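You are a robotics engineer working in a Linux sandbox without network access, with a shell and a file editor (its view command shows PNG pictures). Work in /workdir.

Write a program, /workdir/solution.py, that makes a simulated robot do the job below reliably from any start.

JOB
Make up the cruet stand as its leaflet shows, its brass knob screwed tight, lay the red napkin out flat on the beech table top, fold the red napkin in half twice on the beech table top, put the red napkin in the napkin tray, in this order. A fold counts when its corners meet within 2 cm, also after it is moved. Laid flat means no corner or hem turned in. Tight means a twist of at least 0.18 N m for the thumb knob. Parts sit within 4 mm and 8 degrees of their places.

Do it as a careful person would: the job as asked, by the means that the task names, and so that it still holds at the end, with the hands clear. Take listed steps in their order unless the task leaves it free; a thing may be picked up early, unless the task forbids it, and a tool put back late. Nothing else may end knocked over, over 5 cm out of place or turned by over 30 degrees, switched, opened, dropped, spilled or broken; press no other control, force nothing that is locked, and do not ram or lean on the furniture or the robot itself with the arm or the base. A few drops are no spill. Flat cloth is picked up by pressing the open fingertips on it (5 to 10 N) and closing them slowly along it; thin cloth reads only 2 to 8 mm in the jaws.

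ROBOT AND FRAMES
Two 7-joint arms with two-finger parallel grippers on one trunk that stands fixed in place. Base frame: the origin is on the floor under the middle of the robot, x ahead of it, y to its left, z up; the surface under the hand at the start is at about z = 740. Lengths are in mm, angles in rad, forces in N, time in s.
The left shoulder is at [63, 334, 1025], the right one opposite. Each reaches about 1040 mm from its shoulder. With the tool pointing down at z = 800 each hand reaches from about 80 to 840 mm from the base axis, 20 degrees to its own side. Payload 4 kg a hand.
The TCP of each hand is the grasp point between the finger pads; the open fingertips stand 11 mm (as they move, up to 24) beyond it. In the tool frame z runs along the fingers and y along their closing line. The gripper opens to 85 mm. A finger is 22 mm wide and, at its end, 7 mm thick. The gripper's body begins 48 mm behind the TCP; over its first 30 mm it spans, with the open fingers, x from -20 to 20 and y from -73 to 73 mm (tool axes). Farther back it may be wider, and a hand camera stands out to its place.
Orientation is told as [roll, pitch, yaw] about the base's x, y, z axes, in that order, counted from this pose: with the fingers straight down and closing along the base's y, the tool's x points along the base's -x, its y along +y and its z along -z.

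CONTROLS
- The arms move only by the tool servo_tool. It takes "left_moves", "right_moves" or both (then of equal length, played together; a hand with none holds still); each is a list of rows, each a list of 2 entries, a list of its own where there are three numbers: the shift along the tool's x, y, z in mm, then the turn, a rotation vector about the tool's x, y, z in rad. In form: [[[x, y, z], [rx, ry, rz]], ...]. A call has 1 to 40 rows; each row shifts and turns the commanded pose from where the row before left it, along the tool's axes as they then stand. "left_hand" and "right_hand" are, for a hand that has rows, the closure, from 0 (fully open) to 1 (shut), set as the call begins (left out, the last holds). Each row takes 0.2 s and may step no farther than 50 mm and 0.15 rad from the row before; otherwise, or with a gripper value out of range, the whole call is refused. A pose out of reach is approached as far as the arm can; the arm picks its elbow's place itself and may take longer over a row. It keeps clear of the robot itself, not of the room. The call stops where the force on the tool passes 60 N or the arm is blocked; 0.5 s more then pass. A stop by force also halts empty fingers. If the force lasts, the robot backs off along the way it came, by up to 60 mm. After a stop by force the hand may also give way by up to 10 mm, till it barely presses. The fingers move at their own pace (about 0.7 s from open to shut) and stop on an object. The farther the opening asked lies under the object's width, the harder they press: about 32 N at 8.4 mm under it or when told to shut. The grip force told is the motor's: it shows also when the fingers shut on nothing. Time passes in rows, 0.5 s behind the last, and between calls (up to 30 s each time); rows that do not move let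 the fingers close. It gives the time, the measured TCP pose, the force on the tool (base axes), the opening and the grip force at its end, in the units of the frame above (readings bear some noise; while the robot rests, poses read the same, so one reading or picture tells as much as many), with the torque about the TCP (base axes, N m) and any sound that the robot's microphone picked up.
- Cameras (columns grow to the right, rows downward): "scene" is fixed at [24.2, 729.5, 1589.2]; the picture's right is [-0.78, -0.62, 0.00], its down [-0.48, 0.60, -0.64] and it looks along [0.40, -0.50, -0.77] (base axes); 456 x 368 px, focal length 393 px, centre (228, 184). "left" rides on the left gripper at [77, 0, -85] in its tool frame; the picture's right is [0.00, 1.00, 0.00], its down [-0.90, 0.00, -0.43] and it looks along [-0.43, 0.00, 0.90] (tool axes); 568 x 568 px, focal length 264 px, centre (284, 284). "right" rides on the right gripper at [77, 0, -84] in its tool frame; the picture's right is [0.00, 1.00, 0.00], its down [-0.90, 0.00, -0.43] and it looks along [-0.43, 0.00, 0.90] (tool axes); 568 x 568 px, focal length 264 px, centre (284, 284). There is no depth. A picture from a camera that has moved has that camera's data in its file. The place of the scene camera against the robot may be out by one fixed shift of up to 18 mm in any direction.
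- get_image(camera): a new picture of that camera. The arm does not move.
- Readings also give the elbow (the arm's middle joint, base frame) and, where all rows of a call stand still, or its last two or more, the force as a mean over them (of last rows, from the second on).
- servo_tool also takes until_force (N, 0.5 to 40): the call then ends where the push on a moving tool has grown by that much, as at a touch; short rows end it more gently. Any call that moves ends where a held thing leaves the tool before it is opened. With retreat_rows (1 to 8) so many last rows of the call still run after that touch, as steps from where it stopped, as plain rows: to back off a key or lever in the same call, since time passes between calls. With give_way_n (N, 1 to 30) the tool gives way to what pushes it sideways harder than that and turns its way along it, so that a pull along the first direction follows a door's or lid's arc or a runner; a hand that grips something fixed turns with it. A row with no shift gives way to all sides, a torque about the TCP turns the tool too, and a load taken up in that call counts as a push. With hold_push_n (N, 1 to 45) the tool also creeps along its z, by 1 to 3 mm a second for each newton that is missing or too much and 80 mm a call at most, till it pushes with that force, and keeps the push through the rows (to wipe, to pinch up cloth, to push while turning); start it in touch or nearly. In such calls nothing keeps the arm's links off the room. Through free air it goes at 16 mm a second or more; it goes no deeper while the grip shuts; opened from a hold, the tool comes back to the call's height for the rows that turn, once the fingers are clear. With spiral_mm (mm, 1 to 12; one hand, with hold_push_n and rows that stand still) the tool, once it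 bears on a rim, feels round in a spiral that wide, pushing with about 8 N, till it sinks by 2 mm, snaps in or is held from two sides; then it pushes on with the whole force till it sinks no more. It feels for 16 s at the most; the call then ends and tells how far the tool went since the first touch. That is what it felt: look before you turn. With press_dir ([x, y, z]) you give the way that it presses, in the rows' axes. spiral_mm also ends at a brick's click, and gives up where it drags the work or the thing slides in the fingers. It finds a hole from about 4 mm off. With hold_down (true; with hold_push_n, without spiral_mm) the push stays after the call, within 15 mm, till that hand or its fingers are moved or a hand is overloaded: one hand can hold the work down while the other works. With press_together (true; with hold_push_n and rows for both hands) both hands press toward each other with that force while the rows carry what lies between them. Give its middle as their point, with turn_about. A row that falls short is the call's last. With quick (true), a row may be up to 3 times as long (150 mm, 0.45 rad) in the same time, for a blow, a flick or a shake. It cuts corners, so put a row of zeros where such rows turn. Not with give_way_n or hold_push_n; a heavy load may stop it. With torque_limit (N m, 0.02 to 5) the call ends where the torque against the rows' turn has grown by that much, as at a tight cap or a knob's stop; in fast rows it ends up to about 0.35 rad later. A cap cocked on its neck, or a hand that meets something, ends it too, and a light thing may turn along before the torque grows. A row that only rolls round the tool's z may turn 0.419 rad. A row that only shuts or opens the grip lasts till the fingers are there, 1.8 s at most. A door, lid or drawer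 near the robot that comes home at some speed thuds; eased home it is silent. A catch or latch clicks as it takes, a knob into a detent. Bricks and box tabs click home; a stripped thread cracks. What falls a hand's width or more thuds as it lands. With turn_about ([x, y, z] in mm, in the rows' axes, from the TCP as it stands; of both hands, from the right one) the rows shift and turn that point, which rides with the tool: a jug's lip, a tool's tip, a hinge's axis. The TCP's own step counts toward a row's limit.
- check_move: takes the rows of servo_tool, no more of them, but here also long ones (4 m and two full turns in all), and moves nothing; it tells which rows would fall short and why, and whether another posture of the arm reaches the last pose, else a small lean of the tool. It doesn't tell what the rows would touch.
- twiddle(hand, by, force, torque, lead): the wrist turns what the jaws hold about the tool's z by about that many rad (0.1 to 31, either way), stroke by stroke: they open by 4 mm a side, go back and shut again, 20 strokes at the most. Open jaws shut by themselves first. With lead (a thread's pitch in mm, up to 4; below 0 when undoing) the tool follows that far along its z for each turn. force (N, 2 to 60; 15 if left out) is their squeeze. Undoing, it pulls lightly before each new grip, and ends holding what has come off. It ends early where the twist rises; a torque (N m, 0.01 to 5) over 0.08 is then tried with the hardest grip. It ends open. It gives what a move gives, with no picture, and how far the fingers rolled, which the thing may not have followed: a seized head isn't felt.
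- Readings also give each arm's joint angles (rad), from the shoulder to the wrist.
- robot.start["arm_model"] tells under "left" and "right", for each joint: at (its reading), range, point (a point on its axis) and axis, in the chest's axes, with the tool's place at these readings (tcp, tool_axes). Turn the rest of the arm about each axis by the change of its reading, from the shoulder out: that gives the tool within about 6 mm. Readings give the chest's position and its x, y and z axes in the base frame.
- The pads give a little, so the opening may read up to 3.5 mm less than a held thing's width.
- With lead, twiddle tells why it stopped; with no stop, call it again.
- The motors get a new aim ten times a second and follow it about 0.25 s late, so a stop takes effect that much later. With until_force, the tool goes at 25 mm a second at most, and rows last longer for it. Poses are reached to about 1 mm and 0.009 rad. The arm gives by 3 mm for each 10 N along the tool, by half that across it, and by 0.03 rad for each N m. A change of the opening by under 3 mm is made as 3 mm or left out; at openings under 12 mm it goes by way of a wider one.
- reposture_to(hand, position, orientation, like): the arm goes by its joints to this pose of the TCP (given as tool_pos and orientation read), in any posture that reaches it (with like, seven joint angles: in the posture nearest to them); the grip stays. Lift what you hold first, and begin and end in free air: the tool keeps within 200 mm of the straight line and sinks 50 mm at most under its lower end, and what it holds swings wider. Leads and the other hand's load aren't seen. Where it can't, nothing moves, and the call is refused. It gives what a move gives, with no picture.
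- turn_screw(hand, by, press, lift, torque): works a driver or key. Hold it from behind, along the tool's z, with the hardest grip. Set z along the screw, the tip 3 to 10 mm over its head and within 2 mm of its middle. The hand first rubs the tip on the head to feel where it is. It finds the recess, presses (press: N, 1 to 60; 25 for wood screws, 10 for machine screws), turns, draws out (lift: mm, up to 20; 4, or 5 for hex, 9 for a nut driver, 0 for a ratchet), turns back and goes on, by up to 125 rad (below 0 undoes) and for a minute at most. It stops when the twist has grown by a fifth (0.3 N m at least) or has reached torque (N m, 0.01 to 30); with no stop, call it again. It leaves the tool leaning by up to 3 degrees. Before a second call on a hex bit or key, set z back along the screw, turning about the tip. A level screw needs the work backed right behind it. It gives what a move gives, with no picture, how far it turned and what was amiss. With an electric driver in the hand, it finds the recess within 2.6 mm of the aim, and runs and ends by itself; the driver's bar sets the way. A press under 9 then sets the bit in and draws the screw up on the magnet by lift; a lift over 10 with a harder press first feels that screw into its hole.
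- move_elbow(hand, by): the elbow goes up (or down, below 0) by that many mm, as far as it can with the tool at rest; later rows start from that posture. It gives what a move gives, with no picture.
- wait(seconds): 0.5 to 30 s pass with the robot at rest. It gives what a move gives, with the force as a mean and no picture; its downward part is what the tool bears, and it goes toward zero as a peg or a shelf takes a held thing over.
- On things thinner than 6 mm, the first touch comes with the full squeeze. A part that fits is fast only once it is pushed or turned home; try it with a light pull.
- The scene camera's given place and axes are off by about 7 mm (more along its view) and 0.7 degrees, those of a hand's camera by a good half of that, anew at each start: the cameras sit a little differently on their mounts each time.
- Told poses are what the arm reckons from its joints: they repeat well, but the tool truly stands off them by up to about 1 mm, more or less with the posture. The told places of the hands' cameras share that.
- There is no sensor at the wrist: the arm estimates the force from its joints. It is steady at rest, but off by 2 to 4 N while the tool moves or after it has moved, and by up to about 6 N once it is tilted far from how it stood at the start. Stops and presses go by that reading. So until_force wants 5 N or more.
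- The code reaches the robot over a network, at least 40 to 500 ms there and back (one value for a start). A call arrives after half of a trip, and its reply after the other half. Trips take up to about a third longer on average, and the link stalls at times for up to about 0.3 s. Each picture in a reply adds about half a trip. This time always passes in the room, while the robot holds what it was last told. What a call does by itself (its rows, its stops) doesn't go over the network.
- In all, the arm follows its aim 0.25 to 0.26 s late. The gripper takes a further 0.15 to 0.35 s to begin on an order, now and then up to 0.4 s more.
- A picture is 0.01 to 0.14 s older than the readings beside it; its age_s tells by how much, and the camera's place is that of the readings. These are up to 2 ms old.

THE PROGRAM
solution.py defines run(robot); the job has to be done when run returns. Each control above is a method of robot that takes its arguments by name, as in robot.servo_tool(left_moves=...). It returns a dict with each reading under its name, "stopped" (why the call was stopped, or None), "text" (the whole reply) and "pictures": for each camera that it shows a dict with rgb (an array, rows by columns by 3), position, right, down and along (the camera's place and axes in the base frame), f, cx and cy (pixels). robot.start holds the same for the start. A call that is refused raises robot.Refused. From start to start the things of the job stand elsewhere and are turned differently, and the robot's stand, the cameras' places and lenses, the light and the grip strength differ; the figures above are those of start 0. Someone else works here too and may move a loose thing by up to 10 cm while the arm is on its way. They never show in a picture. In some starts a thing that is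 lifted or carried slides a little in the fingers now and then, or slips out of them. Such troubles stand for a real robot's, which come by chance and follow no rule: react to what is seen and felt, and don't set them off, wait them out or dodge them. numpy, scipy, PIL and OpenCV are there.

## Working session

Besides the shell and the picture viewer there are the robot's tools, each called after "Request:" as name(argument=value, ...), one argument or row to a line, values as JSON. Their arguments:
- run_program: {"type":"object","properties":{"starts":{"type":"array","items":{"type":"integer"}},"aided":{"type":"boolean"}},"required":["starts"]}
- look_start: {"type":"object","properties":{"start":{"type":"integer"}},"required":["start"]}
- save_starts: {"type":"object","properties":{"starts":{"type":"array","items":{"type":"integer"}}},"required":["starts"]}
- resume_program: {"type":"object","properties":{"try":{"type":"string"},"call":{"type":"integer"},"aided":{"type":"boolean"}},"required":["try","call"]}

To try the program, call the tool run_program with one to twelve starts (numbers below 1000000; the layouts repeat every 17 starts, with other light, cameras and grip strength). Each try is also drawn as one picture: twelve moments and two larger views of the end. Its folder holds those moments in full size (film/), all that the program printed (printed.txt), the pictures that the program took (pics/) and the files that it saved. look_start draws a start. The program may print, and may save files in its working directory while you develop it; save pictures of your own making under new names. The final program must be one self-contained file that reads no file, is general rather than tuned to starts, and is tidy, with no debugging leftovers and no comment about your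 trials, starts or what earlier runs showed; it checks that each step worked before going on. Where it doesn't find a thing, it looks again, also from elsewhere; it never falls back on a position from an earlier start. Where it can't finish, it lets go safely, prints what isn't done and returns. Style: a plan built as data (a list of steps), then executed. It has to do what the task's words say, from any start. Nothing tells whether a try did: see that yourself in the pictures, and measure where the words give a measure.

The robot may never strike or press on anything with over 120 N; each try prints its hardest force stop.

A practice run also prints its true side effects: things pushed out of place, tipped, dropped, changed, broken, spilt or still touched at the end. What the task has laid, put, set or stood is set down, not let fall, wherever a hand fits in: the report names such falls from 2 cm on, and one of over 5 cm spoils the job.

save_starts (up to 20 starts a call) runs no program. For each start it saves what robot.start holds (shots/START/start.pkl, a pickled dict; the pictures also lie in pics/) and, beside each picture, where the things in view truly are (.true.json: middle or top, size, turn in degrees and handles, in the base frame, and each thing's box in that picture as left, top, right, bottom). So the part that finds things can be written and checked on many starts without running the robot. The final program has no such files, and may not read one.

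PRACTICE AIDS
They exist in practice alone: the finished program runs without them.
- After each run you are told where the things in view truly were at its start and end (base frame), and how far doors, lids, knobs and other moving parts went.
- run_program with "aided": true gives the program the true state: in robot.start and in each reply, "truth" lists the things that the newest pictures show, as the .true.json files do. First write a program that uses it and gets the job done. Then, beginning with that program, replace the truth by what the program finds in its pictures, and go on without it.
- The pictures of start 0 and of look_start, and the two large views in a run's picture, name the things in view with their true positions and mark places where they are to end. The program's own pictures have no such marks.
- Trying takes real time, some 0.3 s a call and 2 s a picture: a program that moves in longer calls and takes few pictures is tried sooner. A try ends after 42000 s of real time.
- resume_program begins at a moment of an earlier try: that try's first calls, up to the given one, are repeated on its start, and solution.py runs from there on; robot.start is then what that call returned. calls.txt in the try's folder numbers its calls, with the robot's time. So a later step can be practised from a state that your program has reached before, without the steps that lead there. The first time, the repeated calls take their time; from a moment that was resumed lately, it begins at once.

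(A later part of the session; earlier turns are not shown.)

```bash
cd /workdir && ls && ls src exp && wc -l src/*.py exp/*.py
```

```text
__pycache__
cal016.pkl
ds.py
exp
lib0.py
m.py
mk.sh
mont.py
pics
pv.py
runs
shots
solution.py
src
start0
truth.py
v
exp:
c1.py
c2.py
c3.py
c4.py
common.py
e1.py
e10.py
e2.py
e3.py
e4.py
e5.py
e6.py
e7.py
e8.py
e9.py

src:
a_core.py
b_vision.py
c_things.py
d_place.py
e_cruet.py
z_dev.py
  235 src/a_core.py
  218 src/b_vision.py
  371 src/c_things.py
   52 src/d_place.py
  407 src/e_cruet.py
   37 src/z_dev.py
   55 exp/c1.py
   76 exp/c2.py
   21 exp/c3.py
   41 exp/c4.py
  137 exp/common.py
   20 exp/e1.py
   18 exp/e10.py
   24 exp/e2.py
   20 exp/e3.py
    8 exp/e4.py
    8 exp/e5.py
   13 exp/e6.py
    8 exp/e7.py
    8 exp/e8.py
   18 exp/e9.py
 1795 total
```

```bash
cd /workdir && cat src/a_core.py
```

```text
"""Cruet stand and napkin: assemble the stand, then spread, fold and stow the napkin."""
import itertools

import cv2
import numpy as np
from scipy import ndimage, optimize
from scipy.spatial.transform import Rotation

HANDS = ("left", "right")
UP = np.array([0.0, 0.0, 1.0])
TOOL_DOWN = np.diag([-1.0, 1.0, -1.0])
STILL = [[0.0, 0.0, 0.0], [0.0, 0.0, 0.0]]
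FULL_OPENING = 85.0


class Failed(Exception):
    """A step did not work out; the plan may try it again."""


# ---------------------------------------------------------------- geometry

def unit(v):
    v = np.asarray(v, float)
    return v / max(np.linalg.norm(v), 1e-9)


def turn(rotvec):
    return Rotation.from_rotvec(rotvec).as_matrix()


def rotvec_of(matrix):
    return Rotation.from_matrix(matrix).as_rotvec()


def wrap(angle):
    return (angle + np.pi) % (2 * np.pi) - np.pi


def heading(angle):
    return np.array([np.cos(angle), np.sin(angle), 0.0])


def bearing(v):
    return float(np.arctan2(v[1], v[0]))


def at(xy, z):
    return np.array([xy[0], xy[1], z], float)


def apart(a, b):
    return float(np.hypot(a[0] - b[0], a[1] - b[1]))


def down(yaw=0.0, lean=0.0, toward=None):
    """Tool axes: fingers down, camera trailing behind heading `yaw`, tips leaning `toward` a heading."""
    toward = yaw if toward is None else toward
    return turn(np.cross(heading(toward), UP) * lean) @ turn(UP * yaw) @ TOOL_DOWN


def tip_reach(opening):
    """How far the fingertips stand beyond the TCP at this opening."""
    return float(np.interp(opening, [0, 20, 36, 50, 65, 85], [24.0, 23.8, 22.5, 20.5, 17.5, 11.0]))


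# ---------------------------------------------------------------- arm model

class Arm:
    """Kinematics of one arm, to foresee what it reaches and how its wrist winds up."""

    def __init__(self, model, chest):
        self.zero = np.array(model["at"])
        self.limit = np.array(model["range"])
        self.points = np.array(model["point"]) + chest
        self.axes = np.array([unit(a) for a in model["axis"]])
        self.tcp = np.array(model["tcp"]) + chest
        self.tool = Rotation.from_matrix(np.array(model["tool_axes"]).T).as_matrix()
        self.shoulder = self.points[1]

    def forward(self, q):
        spins = turn(self.axes * (q - self.zero)[:, None])
        rot, shift, points, axes = np.eye(3), np.zeros(3), [], []
        for spin, point, axis in zip(spins, self.points, self.axes):
            points.append(rot @ point + shift)
            axes.append(rot @ axis)
            shift = shift + rot @ (point - spin @ point)
            rot = rot @ spin
        return rot @ self.tcp + shift, rot @ self.tool, np.array(points), np.array(axes)

    def follow(self, q, poses):
        """Joint angles after tracking these poses with an endless last joint, and the worst miss in mm."""
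        q, worst = np.array(q, float), 0.0
        low, high = self.limit[:6, 0] + 0.05, self.limit[:6, 1] - 0.05
        low[3] = 0.25
        for position, axes in poses:
            for _ in range(8):
                p, r, points, joints = self.forward(q)
                error = np.r_[(position - p) / 300, rotvec_of(axes @ r.T)]
                if np.linalg.norm(error) < 0.004:
                    break
                jac = np.vstack([np.cross(joints, p - points).T / 300, joints.T])
                ease = np.r_[np.clip(np.minimum(q[:6] - low, high - q[:6]) / 0.3, 0.15, 1), 1]
                step = ease * (jac.T @ np.linalg.solve(jac * ease @ jac.T + 2e-3 * np.eye(6), error))
                q += step / max(1.0, np.abs(step).max() / 0.4)
                q[:6] = np.clip(q[:6], low, high)
            worst = max(worst, 300 * np.linalg.norm(error))
        return q, worst

    def stretch(self, position, axes):
        """Share of the arm's length that it takes to put the wrist behind this pose."""
        hand = np.linalg.norm(self.tcp - self.points[5])
        length = np.linalg.norm(self.points[3] - self.points[1]) + np.linalg.norm(self.points[5] - self.points[3])
        return np.linalg.norm(position - hand * axes[:, 2] - self.shoulder) / length


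# ---------------------------------------------------------------- motion

def glide(start, end, count, spin=0):
    """Poses on the straight way from one pose to another, with `spin` more full turns of the wrist."""
    swing = rotvec_of(start[1].T @ end[1])
    return [(start[0] + (end[0] - start[0]) * t, start[1] @ turn(swing * t) @ turn(UP * 2 * np.pi * spin * t))
            for t in np.arange(1, count + 1) / count]


def rows_needed(start, end, step, spin=0, swing=0.14):
    twist = rotvec_of(start[1].T @ end[1])
    angle = np.hypot(np.linalg.norm(twist[:2]), twist[2] + 2 * np.pi * spin)
    if spin:
        angle += np.linalg.norm(twist[:2])
    return int(max(1, np.ceil(np.linalg.norm(end[0] - start[0]) / step), np.ceil(angle / swing)))


class Body:
    """The robot's two hands: readings, the poses last commanded, and moves in the base frame."""

    def __init__(self, robot):
        self.robot = robot
        self.now = dict(robot.start)
        chest = np.array(self.now["chest position"], float)
        self.arms = {h: Arm(robot.start["arm_model"][h], chest) for h in HANDS}
        self.aim = {h: self.pose(h) for h in HANDS}

    def pose(self, hand):
        axes = Rotation.from_euler("xyz", self.now[hand + "_orientation"]).as_matrix() @ TOOL_DOWN
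        return np.array(self.now[hand + "_tool_pos"], float), axes

    def width(self, hand):
        return self.now[hand + "_grip_width"]

    def force(self, hand):
        return np.array(self.now[hand + "_wrist_force"], float)

    def joints(self, hand):
        return np.array(self.now[hand + "_joint angles"], float)

    def call(self, control, **arguments):
        reply = getattr(self.robot, control)(**arguments)
        self.now.update(reply)
        return reply

    def play(self, paths, opening=None, **options):
        """Lead the hands through these poses, one a row. Tells whether an awaited touch ended the move."""
        for hand, width in (opening or {}).items():
            options[hand + "_hand"] = float(np.clip(1 - width / FULL_OPENING, 0, 1))
        total = len(next(iter(paths.values())))
        for first in range(0, total, 40):
            moves = {}
            for hand, path in paths.items():
                moves[hand + "_moves"] = rows = []
                for position, axes in path[first:first + 40]:
                    p, r = self.aim[hand]
                    rows.append([(r.T @ (position - p)).tolist(), rotvec_of(r.T @ axes).tolist()])
                    self.aim[hand] = (position, axes)
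            reply = self.call("servo_tool", **moves, **options)
            stopped = reply["stopped"]
            for hand in paths:
                (p, r), (aim_p, aim_r) = self.pose(hand), self.aim[hand]
                miss = max(np.linalg.norm(p - aim_p), 100 * np.linalg.norm(rotvec_of(r.T @ aim_r)))
                if stopped or miss > 2.5:
                    self.aim[hand] = (p, r)
                if miss > 10 and not stopped and any(hand in key and "out of reach" in key for key in reply):
                    raise Failed(f"the {hand} hand cannot reach {np.round(aim_p)}")
            if stopped and ("spiral_mm" in options or "until_force" in options and "changed by" in stopped):
                return True
            if stopped:
                raise Failed(stopped)
        return False

    def foresee(self, hand, poses):
        """Joint angles and worst miss if the hand went through these poses by the short way."""
        way, last = [], self.aim[hand]
        for pose in poses:
            way += glide(last, pose, rows_needed(last, pose, 80, swing=0.35))
            last = pose
        return self.arms[hand].follow(self.joints(hand), way)

    def move(self, goals, step=45.0, swing=0.14, unwind=False, then=(), **options):
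        """Move hands straight to {hand: (position, axes)}; with `unwind` the wrist may go the long way round."""
        goals = {h: (np.array(p, float), self.aim[h][1] if r is None else r) for h, (p, r) in goals.items()}
        spins = dict.fromkeys(goals, 0)
        if unwind:
            for hand, goal in goals.items():
                wrist = [self.foresee(hand, [goal, *then][:n + 1])[0][6] for n in range(len(then) + 1)]
                middle = (max(wrist) + min(wrist)) / 2
                if np.abs(wrist).max() > 2.9 and abs(middle) > np.pi:
                    arm = self.arms[hand]
                    spins[hand] = -int(np.sign(middle) * np.sign(arm.axes[6] @ arm.tool[:, 2]))
        count = max(rows_needed(self.aim[h], g, step, spins[h], swing) for h, g in goals.items())
        return self.play({h: glide(self.aim[h], g, count, spins[h]) for h, g in goals.items()}, **options)

    def go(self, hand, position, axes=None, opening=None, **options):
        opening = None if opening is None else {hand: opening}
        return self.move({hand: (position, axes)}, opening=opening, **options)

    def shift(self, hand, by, **options):
        return self.go(hand, self.aim[hand][0] + np.array(by, float), **options)

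    def jaws(self, hand, opening, rows=1, **options):
        return self.play({hand: [self.aim[hand]] * rows}, {hand: opening}, **options)

    def leaning(self, hand, position, axes, most=0.97):
        """These axes, with the fingers leaned away from the shoulder as far as it takes to reach a position."""
        arm = self.arms[hand]
        hinge = np.cross(heading(bearing(position - arm.shoulder)), UP)
        leaned = [turn(hinge * lean) @ axes for lean in np.arange(0, 0.9, 0.04)]
        return next((r for r in leaned if arm.stretch(position, r) < most), leaned[-1])

    def settle(self, hand, position, axes, within=0.6):
        """Trim the commanded pose till the measured one is where it should be."""
        for _ in range(4):
            p, r = self.pose(hand)
            if np.linalg.norm(position - p) < within and np.linalg.norm(rotvec_of(r.T @ axes)) < 0.008:
                break
            aim_p, aim_r = self.aim[hand]
            self.go(hand, aim_p + 0.8 * (position - p), turn(0.8 * rotvec_of(axes @ r.T)) @ aim_r)
```

```bash
cd /workdir && cat src/b_vision.py
```

```text
# ---------------------------------------------------------------- cameras

TABLE = 740.0
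ENDLESS = 9.0

# Bounds on log brightness, log red/green and log green/blue, each counted from the beech top's.
TINTS = {
    "beech": ((-0.9, 0.6), (-0.07, 0.075), (-0.10, 0.11)),
    "blue": ((-1.0, 0.3), (-0.50, -0.25), (-0.65, -0.37)),
    "grey": ((-0.9, 0.1), (-0.23, -0.07), (-0.37, -0.15)),
    "white": ((-0.7, ENDLESS), (-0.22, -0.02), (-0.33, -0.09)),
    "steel": ((-0.7, ENDLESS), (-0.24, -0.04), (-0.36, -0.12)),
    "black": ((-ENDLESS, -0.5), (-0.35, 0.075), (-0.50, 0.12)),
    "yellow": ((-1.7, ENDLESS), (-0.04, 0.40), (0.25, ENDLESS)),
    "green": ((-2.0, 0.2), (-ENDLESS, -0.12), (-0.08, 0.45)),
    "brown": ((-1.4, -0.2), (0.06, 0.30), (-0.08, 0.32)),
    "hole": ((-ENDLESS, -1.15), (-ENDLESS, ENDLESS), (-ENDLESS, ENDLESS)),
}
TINT_SOFTNESS = np.array([0.2, 0.03, 0.06])

# Edges of one open fingertip in the tool frame, each with its brighter side on the right.
FINGER_EDGES = (((11, 44.1, -26), (11, 44.1, 3)), ((11, 49.4, -6), (11, 49.4, -24)),
                ((7, 42.5, 9.2), (-7, 42.5, 9.2)), ((-10.5, 42.5, 1), (-10.5, 42.5, -16)))
MOUNT_SPREAD = np.array([4.0, 4.0, 7.0, 0.007, 0.007, 0.007])


def pick(image, pixels, outside=0.0):
    """Values of an image at (column, row) positions."""
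    return ndimage.map_coordinates(image, [pixels[..., 1], pixels[..., 0]], order=1, cval=outside)


def mesh(xs, ys, z):
    return np.stack(np.broadcast_arrays(np.asarray(xs, float)[:, None], np.asarray(ys, float)[None], float(z)), -1)


def ring(count):
    angles = np.arange(count) * 2 * np.pi / count
    return np.stack([np.cos(angles), np.sin(angles), 0 * angles], 1)


def hand_boxes(opening):
    """The gripper as boxes (lowest corner, highest corner) in the tool frame."""
    gap, tip = opening / 2, tip_reach(opening)
    finger = [((-11, gap, tip - 8), (11, gap + 7.5, tip)), ((-11, gap, tip - 30), (11, gap + 12, tip - 8)),
              ((-14, gap, tip - 48), (14, gap + 22, tip - 30))]
    mirrored = [((low[0], -high[1], low[2]), (high[0], -low[1], high[2])) for low, high in finger]
    wide = 62 + 0.13 * opening
    rest = [((-20, -wide + 14, -48), (20, -gap, tip - 48)), ((-20, gap, -48), (20, wide - 14, tip - 48)),
            ((-20, -wide, -78), (20, wide, -48)), ((-44, -wide, -110), (44, wide, -78)),
            ((-48, -48, -300), (48, 48, -110)), ((40, -26, -125), (100, 26, -70))]
    return np.array(finger + mirrored + rest, float)


def clearance(position, axes, opening, cloud):
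    """The least distance between the gripper in this pose and a cloud of points."""
    boxes, local = hand_boxes(opening), (cloud - position) @ axes
    gaps = np.maximum(np.maximum(boxes[:, :1] - local, local - boxes[:, 1:]), 0)
    return float(np.linalg.norm(gaps, axis=2).min())


def droop(axes, opening):
    """How far the gripper's lowest corner hangs under the TCP."""
    return float(-(hand_boxes(opening) * axes[2]).min(1).sum(1).min())


class Eye:
    """What has been learnt about a hand camera: how it sits on its mount and how it renders beech."""

    def __init__(self):
        self.mount = np.zeros(6)
        self.beech = None


class View:
    """One picture from a hand camera."""

    def __init__(self, picture, eye, tool, opening):
        self.eye, self.tool, self.opening = eye, tool, opening
        self.focal, self.middle = picture["f"], np.array([picture["cx"], picture["cy"]]) - 0.5
        axes = np.array([picture["right"], picture["down"], picture["along"]], float).T
        self.told = np.array(picture["position"], float), Rotation.from_matrix(axes).as_matrix()
        rgb = np.asarray(picture["rgb"], np.float32)
        self.light = np.log(rgb.mean(2) + 10)
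        logs = np.log(cv2.GaussianBlur(rgb, (0, 0), 0.6) + 6)
        self.logs = np.dstack([logs.mean(2), logs[..., 0] - logs[..., 1], logs[..., 1] - logs[..., 2]])
        self.channels = np.array([self.light, 1.5 * self.logs[..., 1], self.logs[..., 2]])
        self.cache = {}

    def camera(self, mount=None):
        mount = self.eye.mount if mount is None else mount
        return self.told[0] + self.told[1] @ mount[:3], self.told[1] @ turn(mount[3:])

    def project(self, points, mount=None):
        position, axes = self.camera(mount)
        local = (points - position) @ axes
        return local[..., :2] / np.maximum(local[..., 2:], 1.0) * self.focal + self.middle

    def from_tool(self, points):
        return self.tool[0] + np.asarray(points, float) @ self.tool[1].T

    def clear(self):
        """1 where the picture is not taken up by the gripper."""
        if "clear" not in self.cache:
            mask = self.cache["clear"] = np.ones(self.light.shape, np.float32)
            for low, high in hand_boxes(self.opening)[:-2]:
                corners = np.array(list(itertools.product(*zip(low - 1.5, high + 1.5))))
                corners[:, 0] = np.minimum(corners[:, 0], 30)
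                pixels = np.clip(self.project(self.from_tool(corners)), -2000, 2000)
                cv2.fillConvexPoly(mask, cv2.convexHull(pixels.astype(np.int32)), 0)
            mask[int(0.8 * len(mask)):] = 0
        return self.cache["clear"]

    def colours(self):
        """Log brightness, red/green and green/blue, counted from the beech top's."""
        if "colours" not in self.cache:
            colours = self.cache["colours"] = self.logs - self.eye.beech
            beech = (np.abs(colours) < [0.9, 0.04, 0.06]).all(2) & (self.clear() > 0)
            if beech.sum() > 5000:
                colours[..., 0] -= np.median(colours[beech, 0])
        return self.cache["colours"]

    def tint(self, name):
        """From -1 where a pixel surely lacks this tint to 1 where it has it; 0 behind the gripper."""
        if name not in self.cache:
            low, high = np.array(TINTS[name]).T
            margin = np.minimum(self.colours() - low, high - self.colours()) / TINT_SOFTNESS
            self.cache[name] = (np.clip(margin.min(2), -1, 1) * self.clear()).astype(np.float32)
        return self.cache[name]

    def tint_at(self, name, points):
        return pick(self.tint(name), self.project(points))

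    def sees(self, points):
        return pick(self.clear(), self.project(points))

    def contour(self, points, tangents, mount=None, coloured=False):
        """An edge in the picture, for fit_edges."""
        image = self.channels if coloured else self.light
        return image, self.project(points, mount), self.project(points + 0.3 * tangents, mount)


def mean_tint(views, name, points):
    seen = sum(view.sees(points) for view in views)
    return sum(view.tint_at(name, points) for view in views) / np.maximum(seen, 1.0)


def right_of(pixels, ahead):
    along = ahead - pixels
    along /= np.maximum(np.linalg.norm(along, axis=-1, keepdims=True), 1e-9)
    return np.stack([-along[..., 1], along[..., 0]], -1)


def find_edges(image, pixels, ahead, reach):
    """The steepest edge near each point of a contour: its place, the normal, and whether it is there at all.

    In a grey image only a rise to the right counts; in a stack of channels any change does."""
    normals, steps = right_of(pixels, ahead), np.arange(-reach - 1.5, reach + 1.6, 0.125)
    lines = pixels[:, None] + normals[:, None] * steps[:, None]

    def slope(channel):
        profile = sum(pick(channel, lines + side * normals[:, None, ::-1] * [1, -1], np.nan) for side in (-1, 0, 1))
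        return np.nan_to_num(ndimage.gaussian_filter1d(profile / 3, 6, axis=1, order=1)[:, 12:-12] * 8)

    rise = slope(image) if image.ndim == 2 else np.linalg.norm([slope(channel) for channel in image], axis=0)
    return pixels + normals * steps[12:-12][rise.argmax(1), None], normals, rise.max(1) > 0.04


def fit_edges(contours, guess, spread, reaches):
    """Parameters that lay contours(parameters) on the pictures' edges, and how many of their points then fit."""
    guess = best = np.array(guess, float)
    for reach in reaches:
        edges = [find_edges(*contour, reach) for contour in contours(best)]

        def gaps(trial):
            return np.concatenate([((contour[1] - place) * normal).sum(1)[found]
                                   for contour, (place, normal, found) in zip(contours(trial), edges)])

        def misses(trial):
            scale = max(reach / 5, 0.5)
            sizes = gaps(trial) / scale
            return np.r_[(trial - guess) / spread, scale * np.sign(sizes) * np.sqrt(np.log1p(sizes ** 2))]

        best = guess + spread * optimize.least_squares(lambda x: misses(guess + spread * x), (best - guess) / spread,
                                                       ftol=1e-5).x
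    return best, int((np.abs(gaps(best)) < 0.8).sum())


def finger_contour(views):
    """The open fingertips as a function of the mount, in the median of these pictures."""
    image, view = np.median([view.light for view in views], 0), views[0]
    lines = [(np.array(a) * [1, side, 1], np.array(b) * [1, side, 1], side)
             for a, b in FINGER_EDGES for side in (1, -1)]
    points = view.from_tool(np.vstack([np.linspace(a, b, 12) for a, b, _ in lines]))
    tangents = np.repeat([unit(b - a) * side for a, b, side in lines], 12, 0) @ view.tool[1].T
    return lambda mount: (image, *view.contour(points, tangents, mount)[1:])


def calibrate(eye, views):
    """Learn a camera's mount from its own fingertips, and its colour of beech, from views of the table."""
    contour = finger_contour(views)
    image = cv2.GaussianBlur(contour(np.zeros(6))[0], (0, 0), 1.2)

    def contrast(mount):
        _, pixels, ahead = contour(mount)
        across = 2 * right_of(pixels, ahead)
        return np.clip(pick(image, pixels + across) - pick(image, pixels - across), -0.4, 0.4).sum()

    sideways, forward = np.arange(-9, 9.1, 1.5), np.arange(-18, 18.1, 3.0)
    rough = max((np.r_[shift, 0, 0, 0] for shift in itertools.product(sideways, sideways, forward)), key=contrast)
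    eye.mount, fitting = fit_edges(lambda mount: [contour(mount)], rough, MOUNT_SPREAD, (5, 3, 2))
    if fitting < 48:
        raise Failed("the camera does not show the fingertips clearly")
    samples = np.vstack([view.logs[20:300:4, 80:-80:4].reshape(-1, 3) for view in views])
    woody = samples[(samples[:, 1] > 0.04) & (samples[:, 1] < 0.3) & (samples[:, 2] > 0.06) & (samples[:, 2] < 0.5)]
    eye.beech = np.median(woody, 0)
    eye.beech = np.median(woody[(np.abs(woody - eye.beech) < [0.5, 0.05, 0.08]).all(1)], 0)
```

```bash
cd /workdir && cat src/c_things.py
```

```text
# ---------------------------------------------------------------- the stand and its parts

STAND_HALF, STAND_TOP, ROD_TOP = 68.0, TABLE + 26, TABLE + 126
WELL_RING, WELL_RADIUS, WELL_FLOOR = 55.0, 19.0, TABLE + 12
BOARD_TOP = TABLE + 12
FIXED = 1e-4


class Stand:
    """The cruet stand: its middle, the heading of its first well, and which tint each well has."""

    def __init__(self, middle, angle, tints=()):
        self.middle, self.angle, self.tints = at(middle, STAND_TOP), angle, tuple(tints)

    def well(self, index):
        return self.middle + WELL_RING * heading(self.angle + index * np.pi / 2)

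    def seat(self, tint):
        return at(self.well(self.tints.index(tint)), WELL_FLOOR)

    def outside_by(self, points):
        """How far points lie beyond the stand's square outline."""
        local = (points - self.middle) @ turn(UP * (self.angle - np.pi / 4))
        return np.abs(local[..., :2]).max(-1) - STAND_HALF

    def edges(self, view, mount=None, seen_as=None):
        """The rims of the wells, and those sides of the top that stand out against the table."""
        rims = np.vstack([self.well(index) + WELL_RADIUS * ring(28) for index in range(4)])
        contours = [view.contour(rims, np.cross(UP, np.tile(ring(28), (4, 1))), mount)]
        for side in (np.arange(4) + 0.5) * np.pi / 2:
            rough = seen_as or self
            if (view.told[0] - rough.middle) @ heading(rough.angle + side) < STAND_HALF - 10:
                outward, along = heading(self.angle + side), heading(self.angle + side + np.pi / 2)
                points = self.middle + STAND_HALF * outward + np.outer(np.linspace(-60, 60, 14), along)
                contours.append(view.contour(points, along, mount, coloured=True))
        return contours

    def cloud(self):
        top = mesh(*[np.linspace(-STAND_HALF, STAND_HALF, 18)] * 2, 0).reshape(-1, 3)
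        rod = np.outer(np.arange(0, ROD_TOP - STAND_TOP + 1, 5), UP)
        return self.middle + np.vstack([top @ turn(UP * (self.angle - np.pi / 4)).T, rod])


def fit_stand(views, stand, reaches=(5, 3, 2)):
    """The stand's pose from its edges, and how many of their points agree."""
    pose, fitting = fit_edges(lambda x: [edge for view in views for edge in Stand(x, x[2]).edges(view, None, stand)],
                              [*stand.middle[:2], stand.angle], np.array([20, 20, 0.3]), reaches)
    return Stand(pose, pose[2], stand.tints), fitting


def find_stand(views, last=None):
    """Search the pictures for the grey square with four wells; `last` tells which well is which."""
    xs, ys = np.arange(250, 1000, 2.5), np.arange(-300, 800, 2.5)
    plane = mesh(xs, ys, STAND_TOP)
    grey = np.maximum(mean_tint(views, "grey", plane), 0)
    ground = np.maximum(np.maximum(mean_tint(views, "beech", plane), mean_tint(views, "blue", plane)), 0)
    sign = (grey - ground).astype(np.float32)
    patch, tries = mesh(*[np.arange(-120, 121, 2.5)] * 2, STAND_TOP), []
    for angle in np.radians(np.arange(0, 90, 3)):
        model = Stand([0, 0], angle)
        beyond = model.outside_by(patch)
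        to_well = np.min([np.linalg.norm(patch - model.well(index), axis=2) for index in range(4)], 0)
        face, border = (beyond < 0) & (to_well > WELL_RADIUS), (beyond > 0) & (beyond < 16)
        inside = cv2.filter2D(sign, -1, face / face.sum(), borderType=cv2.BORDER_CONSTANT)
        around = cv2.filter2D(-sign, -1, border / border.sum(), borderType=cv2.BORDER_CONSTANT)
        score = np.sqrt(np.maximum(inside, 0) * np.maximum(around, 0))
        i, j = np.unravel_index(score.argmax(), score.shape)
        tries.append((score[i, j], (xs[i], ys[j]), angle))
    score, middle, angle = max(tries)
    if score < 0.2:
        raise Failed("the cruet stand was not found")
    guesses = [Stand(middle, angle)]
    if last is not None:
        guesses = [Stand(middle, last.angle + wrap(4 * (angle - last.angle)) / 4, last.tints)]
        guesses += [last] if apart(last.middle, middle) < 25 else []
    stand, fitting = max((fit_stand(views, guess) for guess in guesses), key=lambda fit: fit[1])
    if fitting < 35:
        raise Failed("the cruet stand does not show clearly")
    return stand


def read_wells(views, stand):
    """Tell from the wells' floors which bottle belongs where."""
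    floors = [at(stand.well(index), WELL_FLOOR) + np.vstack([4 * ring(6), 9 * ring(12)]) for index in range(4)]
    shows = {tint: [mean_tint(views, tint, floor).mean() for floor in floors] for tint in BOTTLES.values()}
    order = max(itertools.permutations(shows), key=lambda tints: sum(shows[t][i] for i, t in enumerate(tints)))
    if sum(shows[tint][index] > 0 for index, tint in enumerate(order)) < 3:
        raise Failed("the colours of the wells cannot be made out")
    return Stand(stand.middle, stand.angle, order)


def refine_mount(eye, stand, open_views, stand_views):
    """Fit the camera's mount to its fingertips and to the stand seen from several sides at once."""
    fingers = finger_contour(open_views)

    def contours(x):
        return [fingers(x[3:])] + [edge for view in stand_views for edge in Stand(x, x[2]).edges(view, x[3:], stand)]

    best, _ = fit_edges(contours, np.r_[stand.middle[:2], stand.angle, eye.mount], np.r_[20, 20, 0.3, MOUNT_SPREAD],
                        (4, 3, 2))
    eye.mount = best[3:]
    return Stand(best, best[2], stand.tints)


class Shape:
    """A turned part, from a profile of (height, radius, tint of the surface that follows)."""

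    def __init__(self, name, profile, grip_height):
        self.name, self.grip_height = name, grip_height
        self.profile = np.array([corner[:2] for corner in profile], float)
        self.height, self.radius = self.profile.max(0)
        self.profile[:, 0] -= self.height / 2
        self.tints, self.tint = [corner[2] for corner in profile], profile[2][2]
        self.skins = {fine: self.skin(self.radius / (6 if fine else 3)) for fine in (False, True)}

    def skin(self, spacing):
        """Points all over the surface: their places about the middle, normals, areas and tints."""
        patches = []
        for first, second, tint in zip(self.profile, self.profile[1:], self.tints):
            length, (rise, flare) = np.linalg.norm(second - first), unit(second - first)
            count = int(np.ceil(length / spacing))
            for index in range(count):
                height, radius = first + (second - first) * (index + 0.5) / count
                around = ring(max(4, int(2 * np.pi * radius / spacing))) @ turn(UP * 2.4 * index)
                area = 2 * np.pi * radius * length / count / len(around)
                patches += [(radius * way + height * UP, rise * way - flare * UP, area, tint) for way in around]
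        return [np.array(column) for column in zip(*patches)]

    def outline(self, eye):
        """Points on the edges that show from a place in the part's own axes, and the edges' directions there."""
        slopes = [unit(step) for step in np.diff(self.profile, axis=0)]
        around, points, tangents = ring(40), [], []
        for index, (height, radius) in enumerate(self.profile[1:-1]):
            rim = radius * around + height * UP
            rays = (eye - rim) / np.linalg.norm(eye - rim, axis=1, keepdims=True)
            facing = [((rise * around - flare * UP) * rays).sum(1) for rise, flare in slopes[index:index + 2]]
            shows = (np.maximum(*facing) > 0.15) & (radius > 4)
            shows &= (np.minimum(*facing) < -0.05) | (self.tints[index] != self.tints[index + 1])
            points += list(rim[shows])
            tangents += list(np.cross(UP, around[shows]))
        for first, second, (rise, flare) in zip(self.profile, self.profile[1:], slopes):
            if rise > 0.5 and first[1] > 4:
                cosine = (first[1] + flare * (eye[2] - first[0]) / rise) / max(np.hypot(*eye[:2]), 1e-6)
                for side in (-1, 1) if abs(cosine) < 1 else ():
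                    way = heading(bearing(eye) + side * np.arccos(cosine))
                    for height, radius in np.linspace(first, second, int((second - first)[0] / 4) + 2)[1:-1]:
                        points.append(radius * way + height * UP)
                        tangents.append(flare * way + rise * UP)
        return np.array(points), np.array(tangents)

    def half_height(self, tilt):
        """Height of the middle over the ground that the part rests on."""
        tilt = np.asarray(tilt)[..., None]
        return (self.profile[:, 1] * np.abs(np.sin(tilt)) - self.profile[:, 0] * np.cos(tilt)).max(-1)

    def agreement(self, views, middles, swings, fine=False, alone=True):
        """How well the pictures show the part in each pose: its tints inside its outline and, if alone, not around."""
        places, normals, areas, tints = self.skins[fine]
        axes = turn(swings).transpose(0, 2, 1)
        points, normals = middles[:, None] + places @ axes, normals @ axes
        total, seen = np.zeros(len(middles)), np.zeros(len(middles))
        for view in views:
            rays = view.camera()[0] - points
            facing = (rays * normals).sum(2) / np.linalg.norm(rays, axis=2)
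            pixels, weight = view.project(points), np.maximum(facing, 0) * areas
            shown = np.zeros_like(facing)
            for tint in set(tints) - {"mirror"}:
                shown[:, tints == tint] = pick(view.tint(tint), pixels[:, tints == tint])
            rim = np.maximum(0.35 - np.abs(facing), 0) * areas * (tints == self.tint) * alone
            spill = np.maximum(view.tint_at(self.tint, points + 0.4 * self.radius * normals), 0)
            total += (shown * weight).sum(1) / weight.sum(1) - 0.6 * (spill * rim).sum(1) / (rim.sum(1) + 1e-6)
            seen += (pick(view.clear(), pixels) * weight).sum(1) / weight.sum(1)
        return total / np.maximum(seen, 0.8)


def bottle(name, tint, spout):
    body = [(0, 0, tint), (0, 15.5, tint), (2.6, 17.8, tint), (52, 17.8, tint), (62.2, 13.5, "mirror"),
            (71, 13.5, "steel"), (76.4, 9, "steel")]
    top = [(76.4, 2.5, "steel"), (88, 2, "steel"), (88, 0, "")] if spout else [(76.4, 0, "")]
    return Shape(name, body + top, grip_height=48)


POST = Shape("handle post", [(0, 0, "hole"), (0, 4.4, "brown"), (0, 9.8, "brown"), (88, 9.8, "brown"),
                             (88, 4.4, "hole"), (88, 0, "")], grip_height=62)
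KNOB = Shape("thumb knob", [(0, 0, "hole"), (0, 4.2, "yellow"), (0, 12.2, "yellow"), (1, 13.2, "yellow"),
                            (18, 13.2, "yellow"), (21.2, 10.9, "yellow"), (21.2, 0, "")], grip_height=11)
BOTTLES = {shape: shape.tint for shape in (
    bottle("rice vinegar cruet", "green", True), bottle("sesame oil cruet", "yellow", True),
    bottle("pepper shaker", "black", False), bottle("salt shaker", "white", False))}
SHAPES = (*BOTTLES, POST, KNOB)


class Part:
    """A part where it was seen: its middle and the swing that takes the vertical into its axis."""

    def __init__(self, shape, middle, swing=(0, 0, 0), score=1.0):
        self.shape, self.score = shape, score
        self.middle, self.swing = np.array(middle, float), np.array(swing, float)
        self.axis = turn(self.swing) @ UP
        self.tilt = float(np.arccos(np.clip(self.axis[2], -1, 1)))
        self.foot = self.middle - self.axis * shape.height / 2

    def moved(self, shift, axes):
        """The same part, turned about the origin and then shifted."""
        return Part(self.shape, shift + axes @ self.middle, rotvec_of(axes @ turn(self.swing)), self.score)

    def shows_in(self, views, alone=False):
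        return float(self.shape.agreement(views, self.middle[None], self.swing[None], True, alone)[0])

    def cloud(self):
        return self.middle + self.shape.skins[False][0] @ turn(self.swing).T


def climb(score, start, steps, rounds):
    """Pattern search for the best parameters; score takes many rows of them at once."""
    best, steps = np.array(start, float), np.array(steps, float)
    single = np.vstack([np.eye(len(best)), -np.eye(len(best))])
    pairs = [a + b for a, b in itertools.combinations(single, 2) if np.any(a + b)]
    ways = np.vstack([np.zeros(len(best)), single, *pairs])
    for _ in range(rounds):
        for _ in range(6):
            scores = score(best + ways * steps)
            best = best + ways[scores.argmax()] * steps
            if scores.argmax() == 0:
                break
        steps /= 2
    return best, float(scores.max())


def resting(shape, poses, ground, tilt):
    """Middles and swings for rows of (x, y, heading), on level ground with the axis at this tilt."""
    middles = np.c_[poses[:, :2], np.full(len(poses), ground + shape.half_height(tilt))]
    angles = poses[:, -1] if 0 < tilt < np.pi else np.zeros(len(poses))
    return middles, tilt * np.c_[-np.sin(angles), np.cos(angles), 0 * angles]


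def fit_resting(views, shape, near, ground, tilt, reach=16.0, fine=False):
    """The best pose of a part that stands or lies on level ground near a place."""
    lying = 0 < tilt < np.pi
    offsets = np.linspace(-reach, reach, 5)
    poses = np.array(list(itertools.product(near[0] + offsets, near[1] + offsets,
                                            np.arange(12) * np.pi / 6 if lying else [0])))
    start = poses[shape.agreement(views, *resting(shape, poses, ground, tilt)).argmax()]
    count = 3 if lying else 2
    best, score = climb(lambda rows: shape.agreement(views, *resting(shape, rows, ground, tilt), fine),
                        start[:count], [reach / 4, reach / 4, 0.25][:count], 5 if fine else 3)
    middles, swings = resting(shape, best[None], ground, tilt)
    return Part(shape, middles[0], swings[0], score)


def fit_outline(views, part, frame, spread, reaches=(6, 3, 2)):
    """Lay a part's outline on the pictures' edges; `spread` is how far it may shift along and tip about `frame`."""
    axes, outlines = turn(part.swing), []
    for view in views:
        points, tangents = part.shape.outline((view.camera()[0] - part.middle) @ axes)
        shown = view.sees(part.middle + points @ axes.T) > 0.9
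        outlines.append((view, points[shown] @ axes.T, tangents[shown] @ axes.T))

    def contours(change):
        middle, tip = part.middle + frame @ change[:3], turn(frame[:, :2] @ change[3:])
        return [view.contour(middle + points @ tip.T, tangents @ tip.T, coloured=True)
                for view, points, tangents in outlines]

    change, fitting = fit_edges(contours, np.zeros(5), np.array(spread, float), reaches)
    share = fitting / max(sum(len(points) for _, points, _ in outlines), 20)
    swing = rotvec_of(turn(frame[:, :2] @ change[3:]) @ axes)
    return Part(part.shape, part.middle + frame @ change[:3], swing, share)


def find_part(views, shape, allowed, grounds, tilts=(0.0, np.pi / 2)):
    """Search the pictures for a part that stands or lies on one of these ground levels; None if it isn't there."""
    fits = []
    for tilt in tilts:
        for ground in grounds:
            spacing = shape.radius * (0.7 if tilt else 0.45)
            plane = mesh(np.arange(200, 1000, spacing), np.arange(-450, 900, spacing), ground + shape.half_height(tilt))
            shown = [view.tint_at(shape.tint, plane) for view in views]
            likely = ndimage.maximum_filter(np.max(shown, 0) > 0.3, 3) & allowed(plane)
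            order = np.argsort(-ndimage.maximum_filter(np.sum(shown, 0), 3)[likely])[:500 if tilt else 4000]
            poses = np.array([(x, y, angle) for x, y, _ in plane[likely][order]
                              for angle in np.arange(10 if tilt else 1) * np.pi / 5]).reshape(-1, 3)
            scores = np.concatenate([[]] + [shape.agreement(views, *resting(shape, poses[n:n + 300], ground, tilt))
                                            for n in range(0, len(poses), 300)])
            for _ in range(3 if len(poses) else 0):
                place = poses[scores.argmax(), :2]
                scores[np.linalg.norm(poses[:, :2] - place, axis=1) < 30] = -9
                part = fit_resting(views, shape, place, ground, tilt, reach=spacing)
                fits += [part] if allowed(part.middle) else []
        if any(part.score > 0.5 for part in fits):
            break
    return max((part for part in fits if part.score > 0.25), key=lambda part: part.score, default=None)


def bore_darkness(views, part):
    """How much darker the middle of a part's foot looks than the face around it."""
    def light(view, radius):
        return pick(view.light, view.project(part.foot + radius * ring(12) @ turn(part.swing).T))

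    return np.median([np.percentile(light(view, 8.5), 20) - light(view, 1.5).mean() for view in views])


def study_part(views, rough):
    """From close views: whether a part stands, stands on its head or lies, and just where."""
    shape, ground = rough.shape, rough.middle[2] - rough.shape.half_height(rough.tilt)
    standing, lying, inverted = (fit_resting(views, shape, rough.middle, ground, tilt, shape.radius / 2, fine=True)
                                 for tilt in (0.0, np.pi / 2, np.pi))
    if shape is KNOB and bore_darkness(views, inverted) > 0.5:
        return inverted
    if shape in BOTTLES and inverted.score > max(standing.score, lying.score):
        return inverted
    afloat = fit_outline(views, standing, np.eye(3), [4, 4, 6, FIXED, FIXED])
    grounded = abs(afloat.middle[2] - standing.middle[2]) < 2.6
    if shape is KNOB and not grounded or shape is not KNOB and lying.score > standing.score:
        return fit_outline(views, lying, np.eye(3), [4, 4, 4, FIXED, FIXED])
    return fit_outline(views, standing, np.eye(3), [4, 4, FIXED, FIXED, FIXED]) if grounded else afloat


def fit_board(views, post):
    """Points on the top of the peg board, which lies some way round the post on its peg."""
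    corners = np.array([[-87.5, -27.5, 0], [27.5, -27.5, 0], [27.5, 27.5, 0], [-87.5, 27.5, 0]])
    sides = list(zip(corners, np.roll(corners, -1, 0)))
    outline = np.vstack([np.linspace(a, b, 16)[1:-1] for a, b in sides])
    outward = np.repeat([np.cross(unit(b - a), UP) for a, b in sides], 14, 0)

    def contrast(angle):
        inner, outer = ((outline + step * outward) @ turn(UP * angle).T + at(post.middle, BOARD_TOP) for step in (-3, 2))
        return sum(np.clip(np.abs(pick(view.light, view.project(inner)) - pick(view.light, view.project(outer))), 0, 0.15)
                   @ view.sees(inner) for view in views)

    angle = max(np.radians(np.arange(0, 360, 1.5)), key=contrast)
    top = mesh(np.linspace(-87.5, 27.5, 24), np.linspace(-27.5, 27.5, 12), 0).reshape(-1, 3)
    peg = np.outer([6, 12, 18], UP)
    return np.vstack([top, peg]) @ turn(UP * angle).T + at(post.middle, BOARD_TOP)


# ---------------------------------------------------------------- the table

class Table:
    """The beech top: its front and left edges, where it is bare, and where the leaflet stands on it."""

    CELL = 5.0
    XS, YS = np.arange(150, 1150, CELL), np.arange(-750, 900, CELL)

    def __init__(self, views, stand):
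        self.plane = mesh(self.XS, self.YS, TABLE)
        beech = np.max([view.tint_at("beech", self.plane) for view in views], 0) > 0.2
        labels, _ = ndimage.label(ndimage.binary_opening(beech, iterations=2))
        self.bare = labels == np.bincount(labels.ravel())[1:].argmax() + 1
        self.front = self.XS[np.argmax(self.bare.sum(1) > 60)]
        self.left = self.YS[::-1][np.argmax(self.bare.sum(0)[::-1] > 30)]
        x, y = self.plane[..., 0], self.plane[..., 1]
        back = ~self.bare & (x > self.front + 380) & (y < self.left - 10) & (y > self.left - 560)
        back &= stand.outside_by(self.plane) > 8
        labels, count = ndimage.label(ndimage.binary_opening(back, np.ones((13, 13))))
        sheet = labels == np.bincount(labels.ravel())[1:].argmax() + 1
        self.leaflet_foot = x[sheet].min()
        across = y[sheet & (x < self.leaflet_foot + 60)]
        self.leaflet_span = across.min(), across.max()

    def leaflet_cloud(self):
        face = mesh(np.arange(0, 100, 3.0), np.arange(self.leaflet_span[0] - 5, self.leaflet_span[1] + 15, 10), 0)
        face[..., 2] = 2.7 * face[..., 0]
        return face.reshape(-1, 3) + [self.leaflet_foot, 0, TABLE]

    def may_bear(self, points):
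        """Where a loose part can rest: on the beech top or the table beside it, but not under the leaflet."""
        x, y = points[..., 0], points[..., 1]
        behind = (x > self.leaflet_foot + 10) & (y > self.leaflet_span[0])
        return (x > self.front - 3) & (x < self.front + 600) & (y < self.left + 200) & (y > self.left - 680) & ~behind
```

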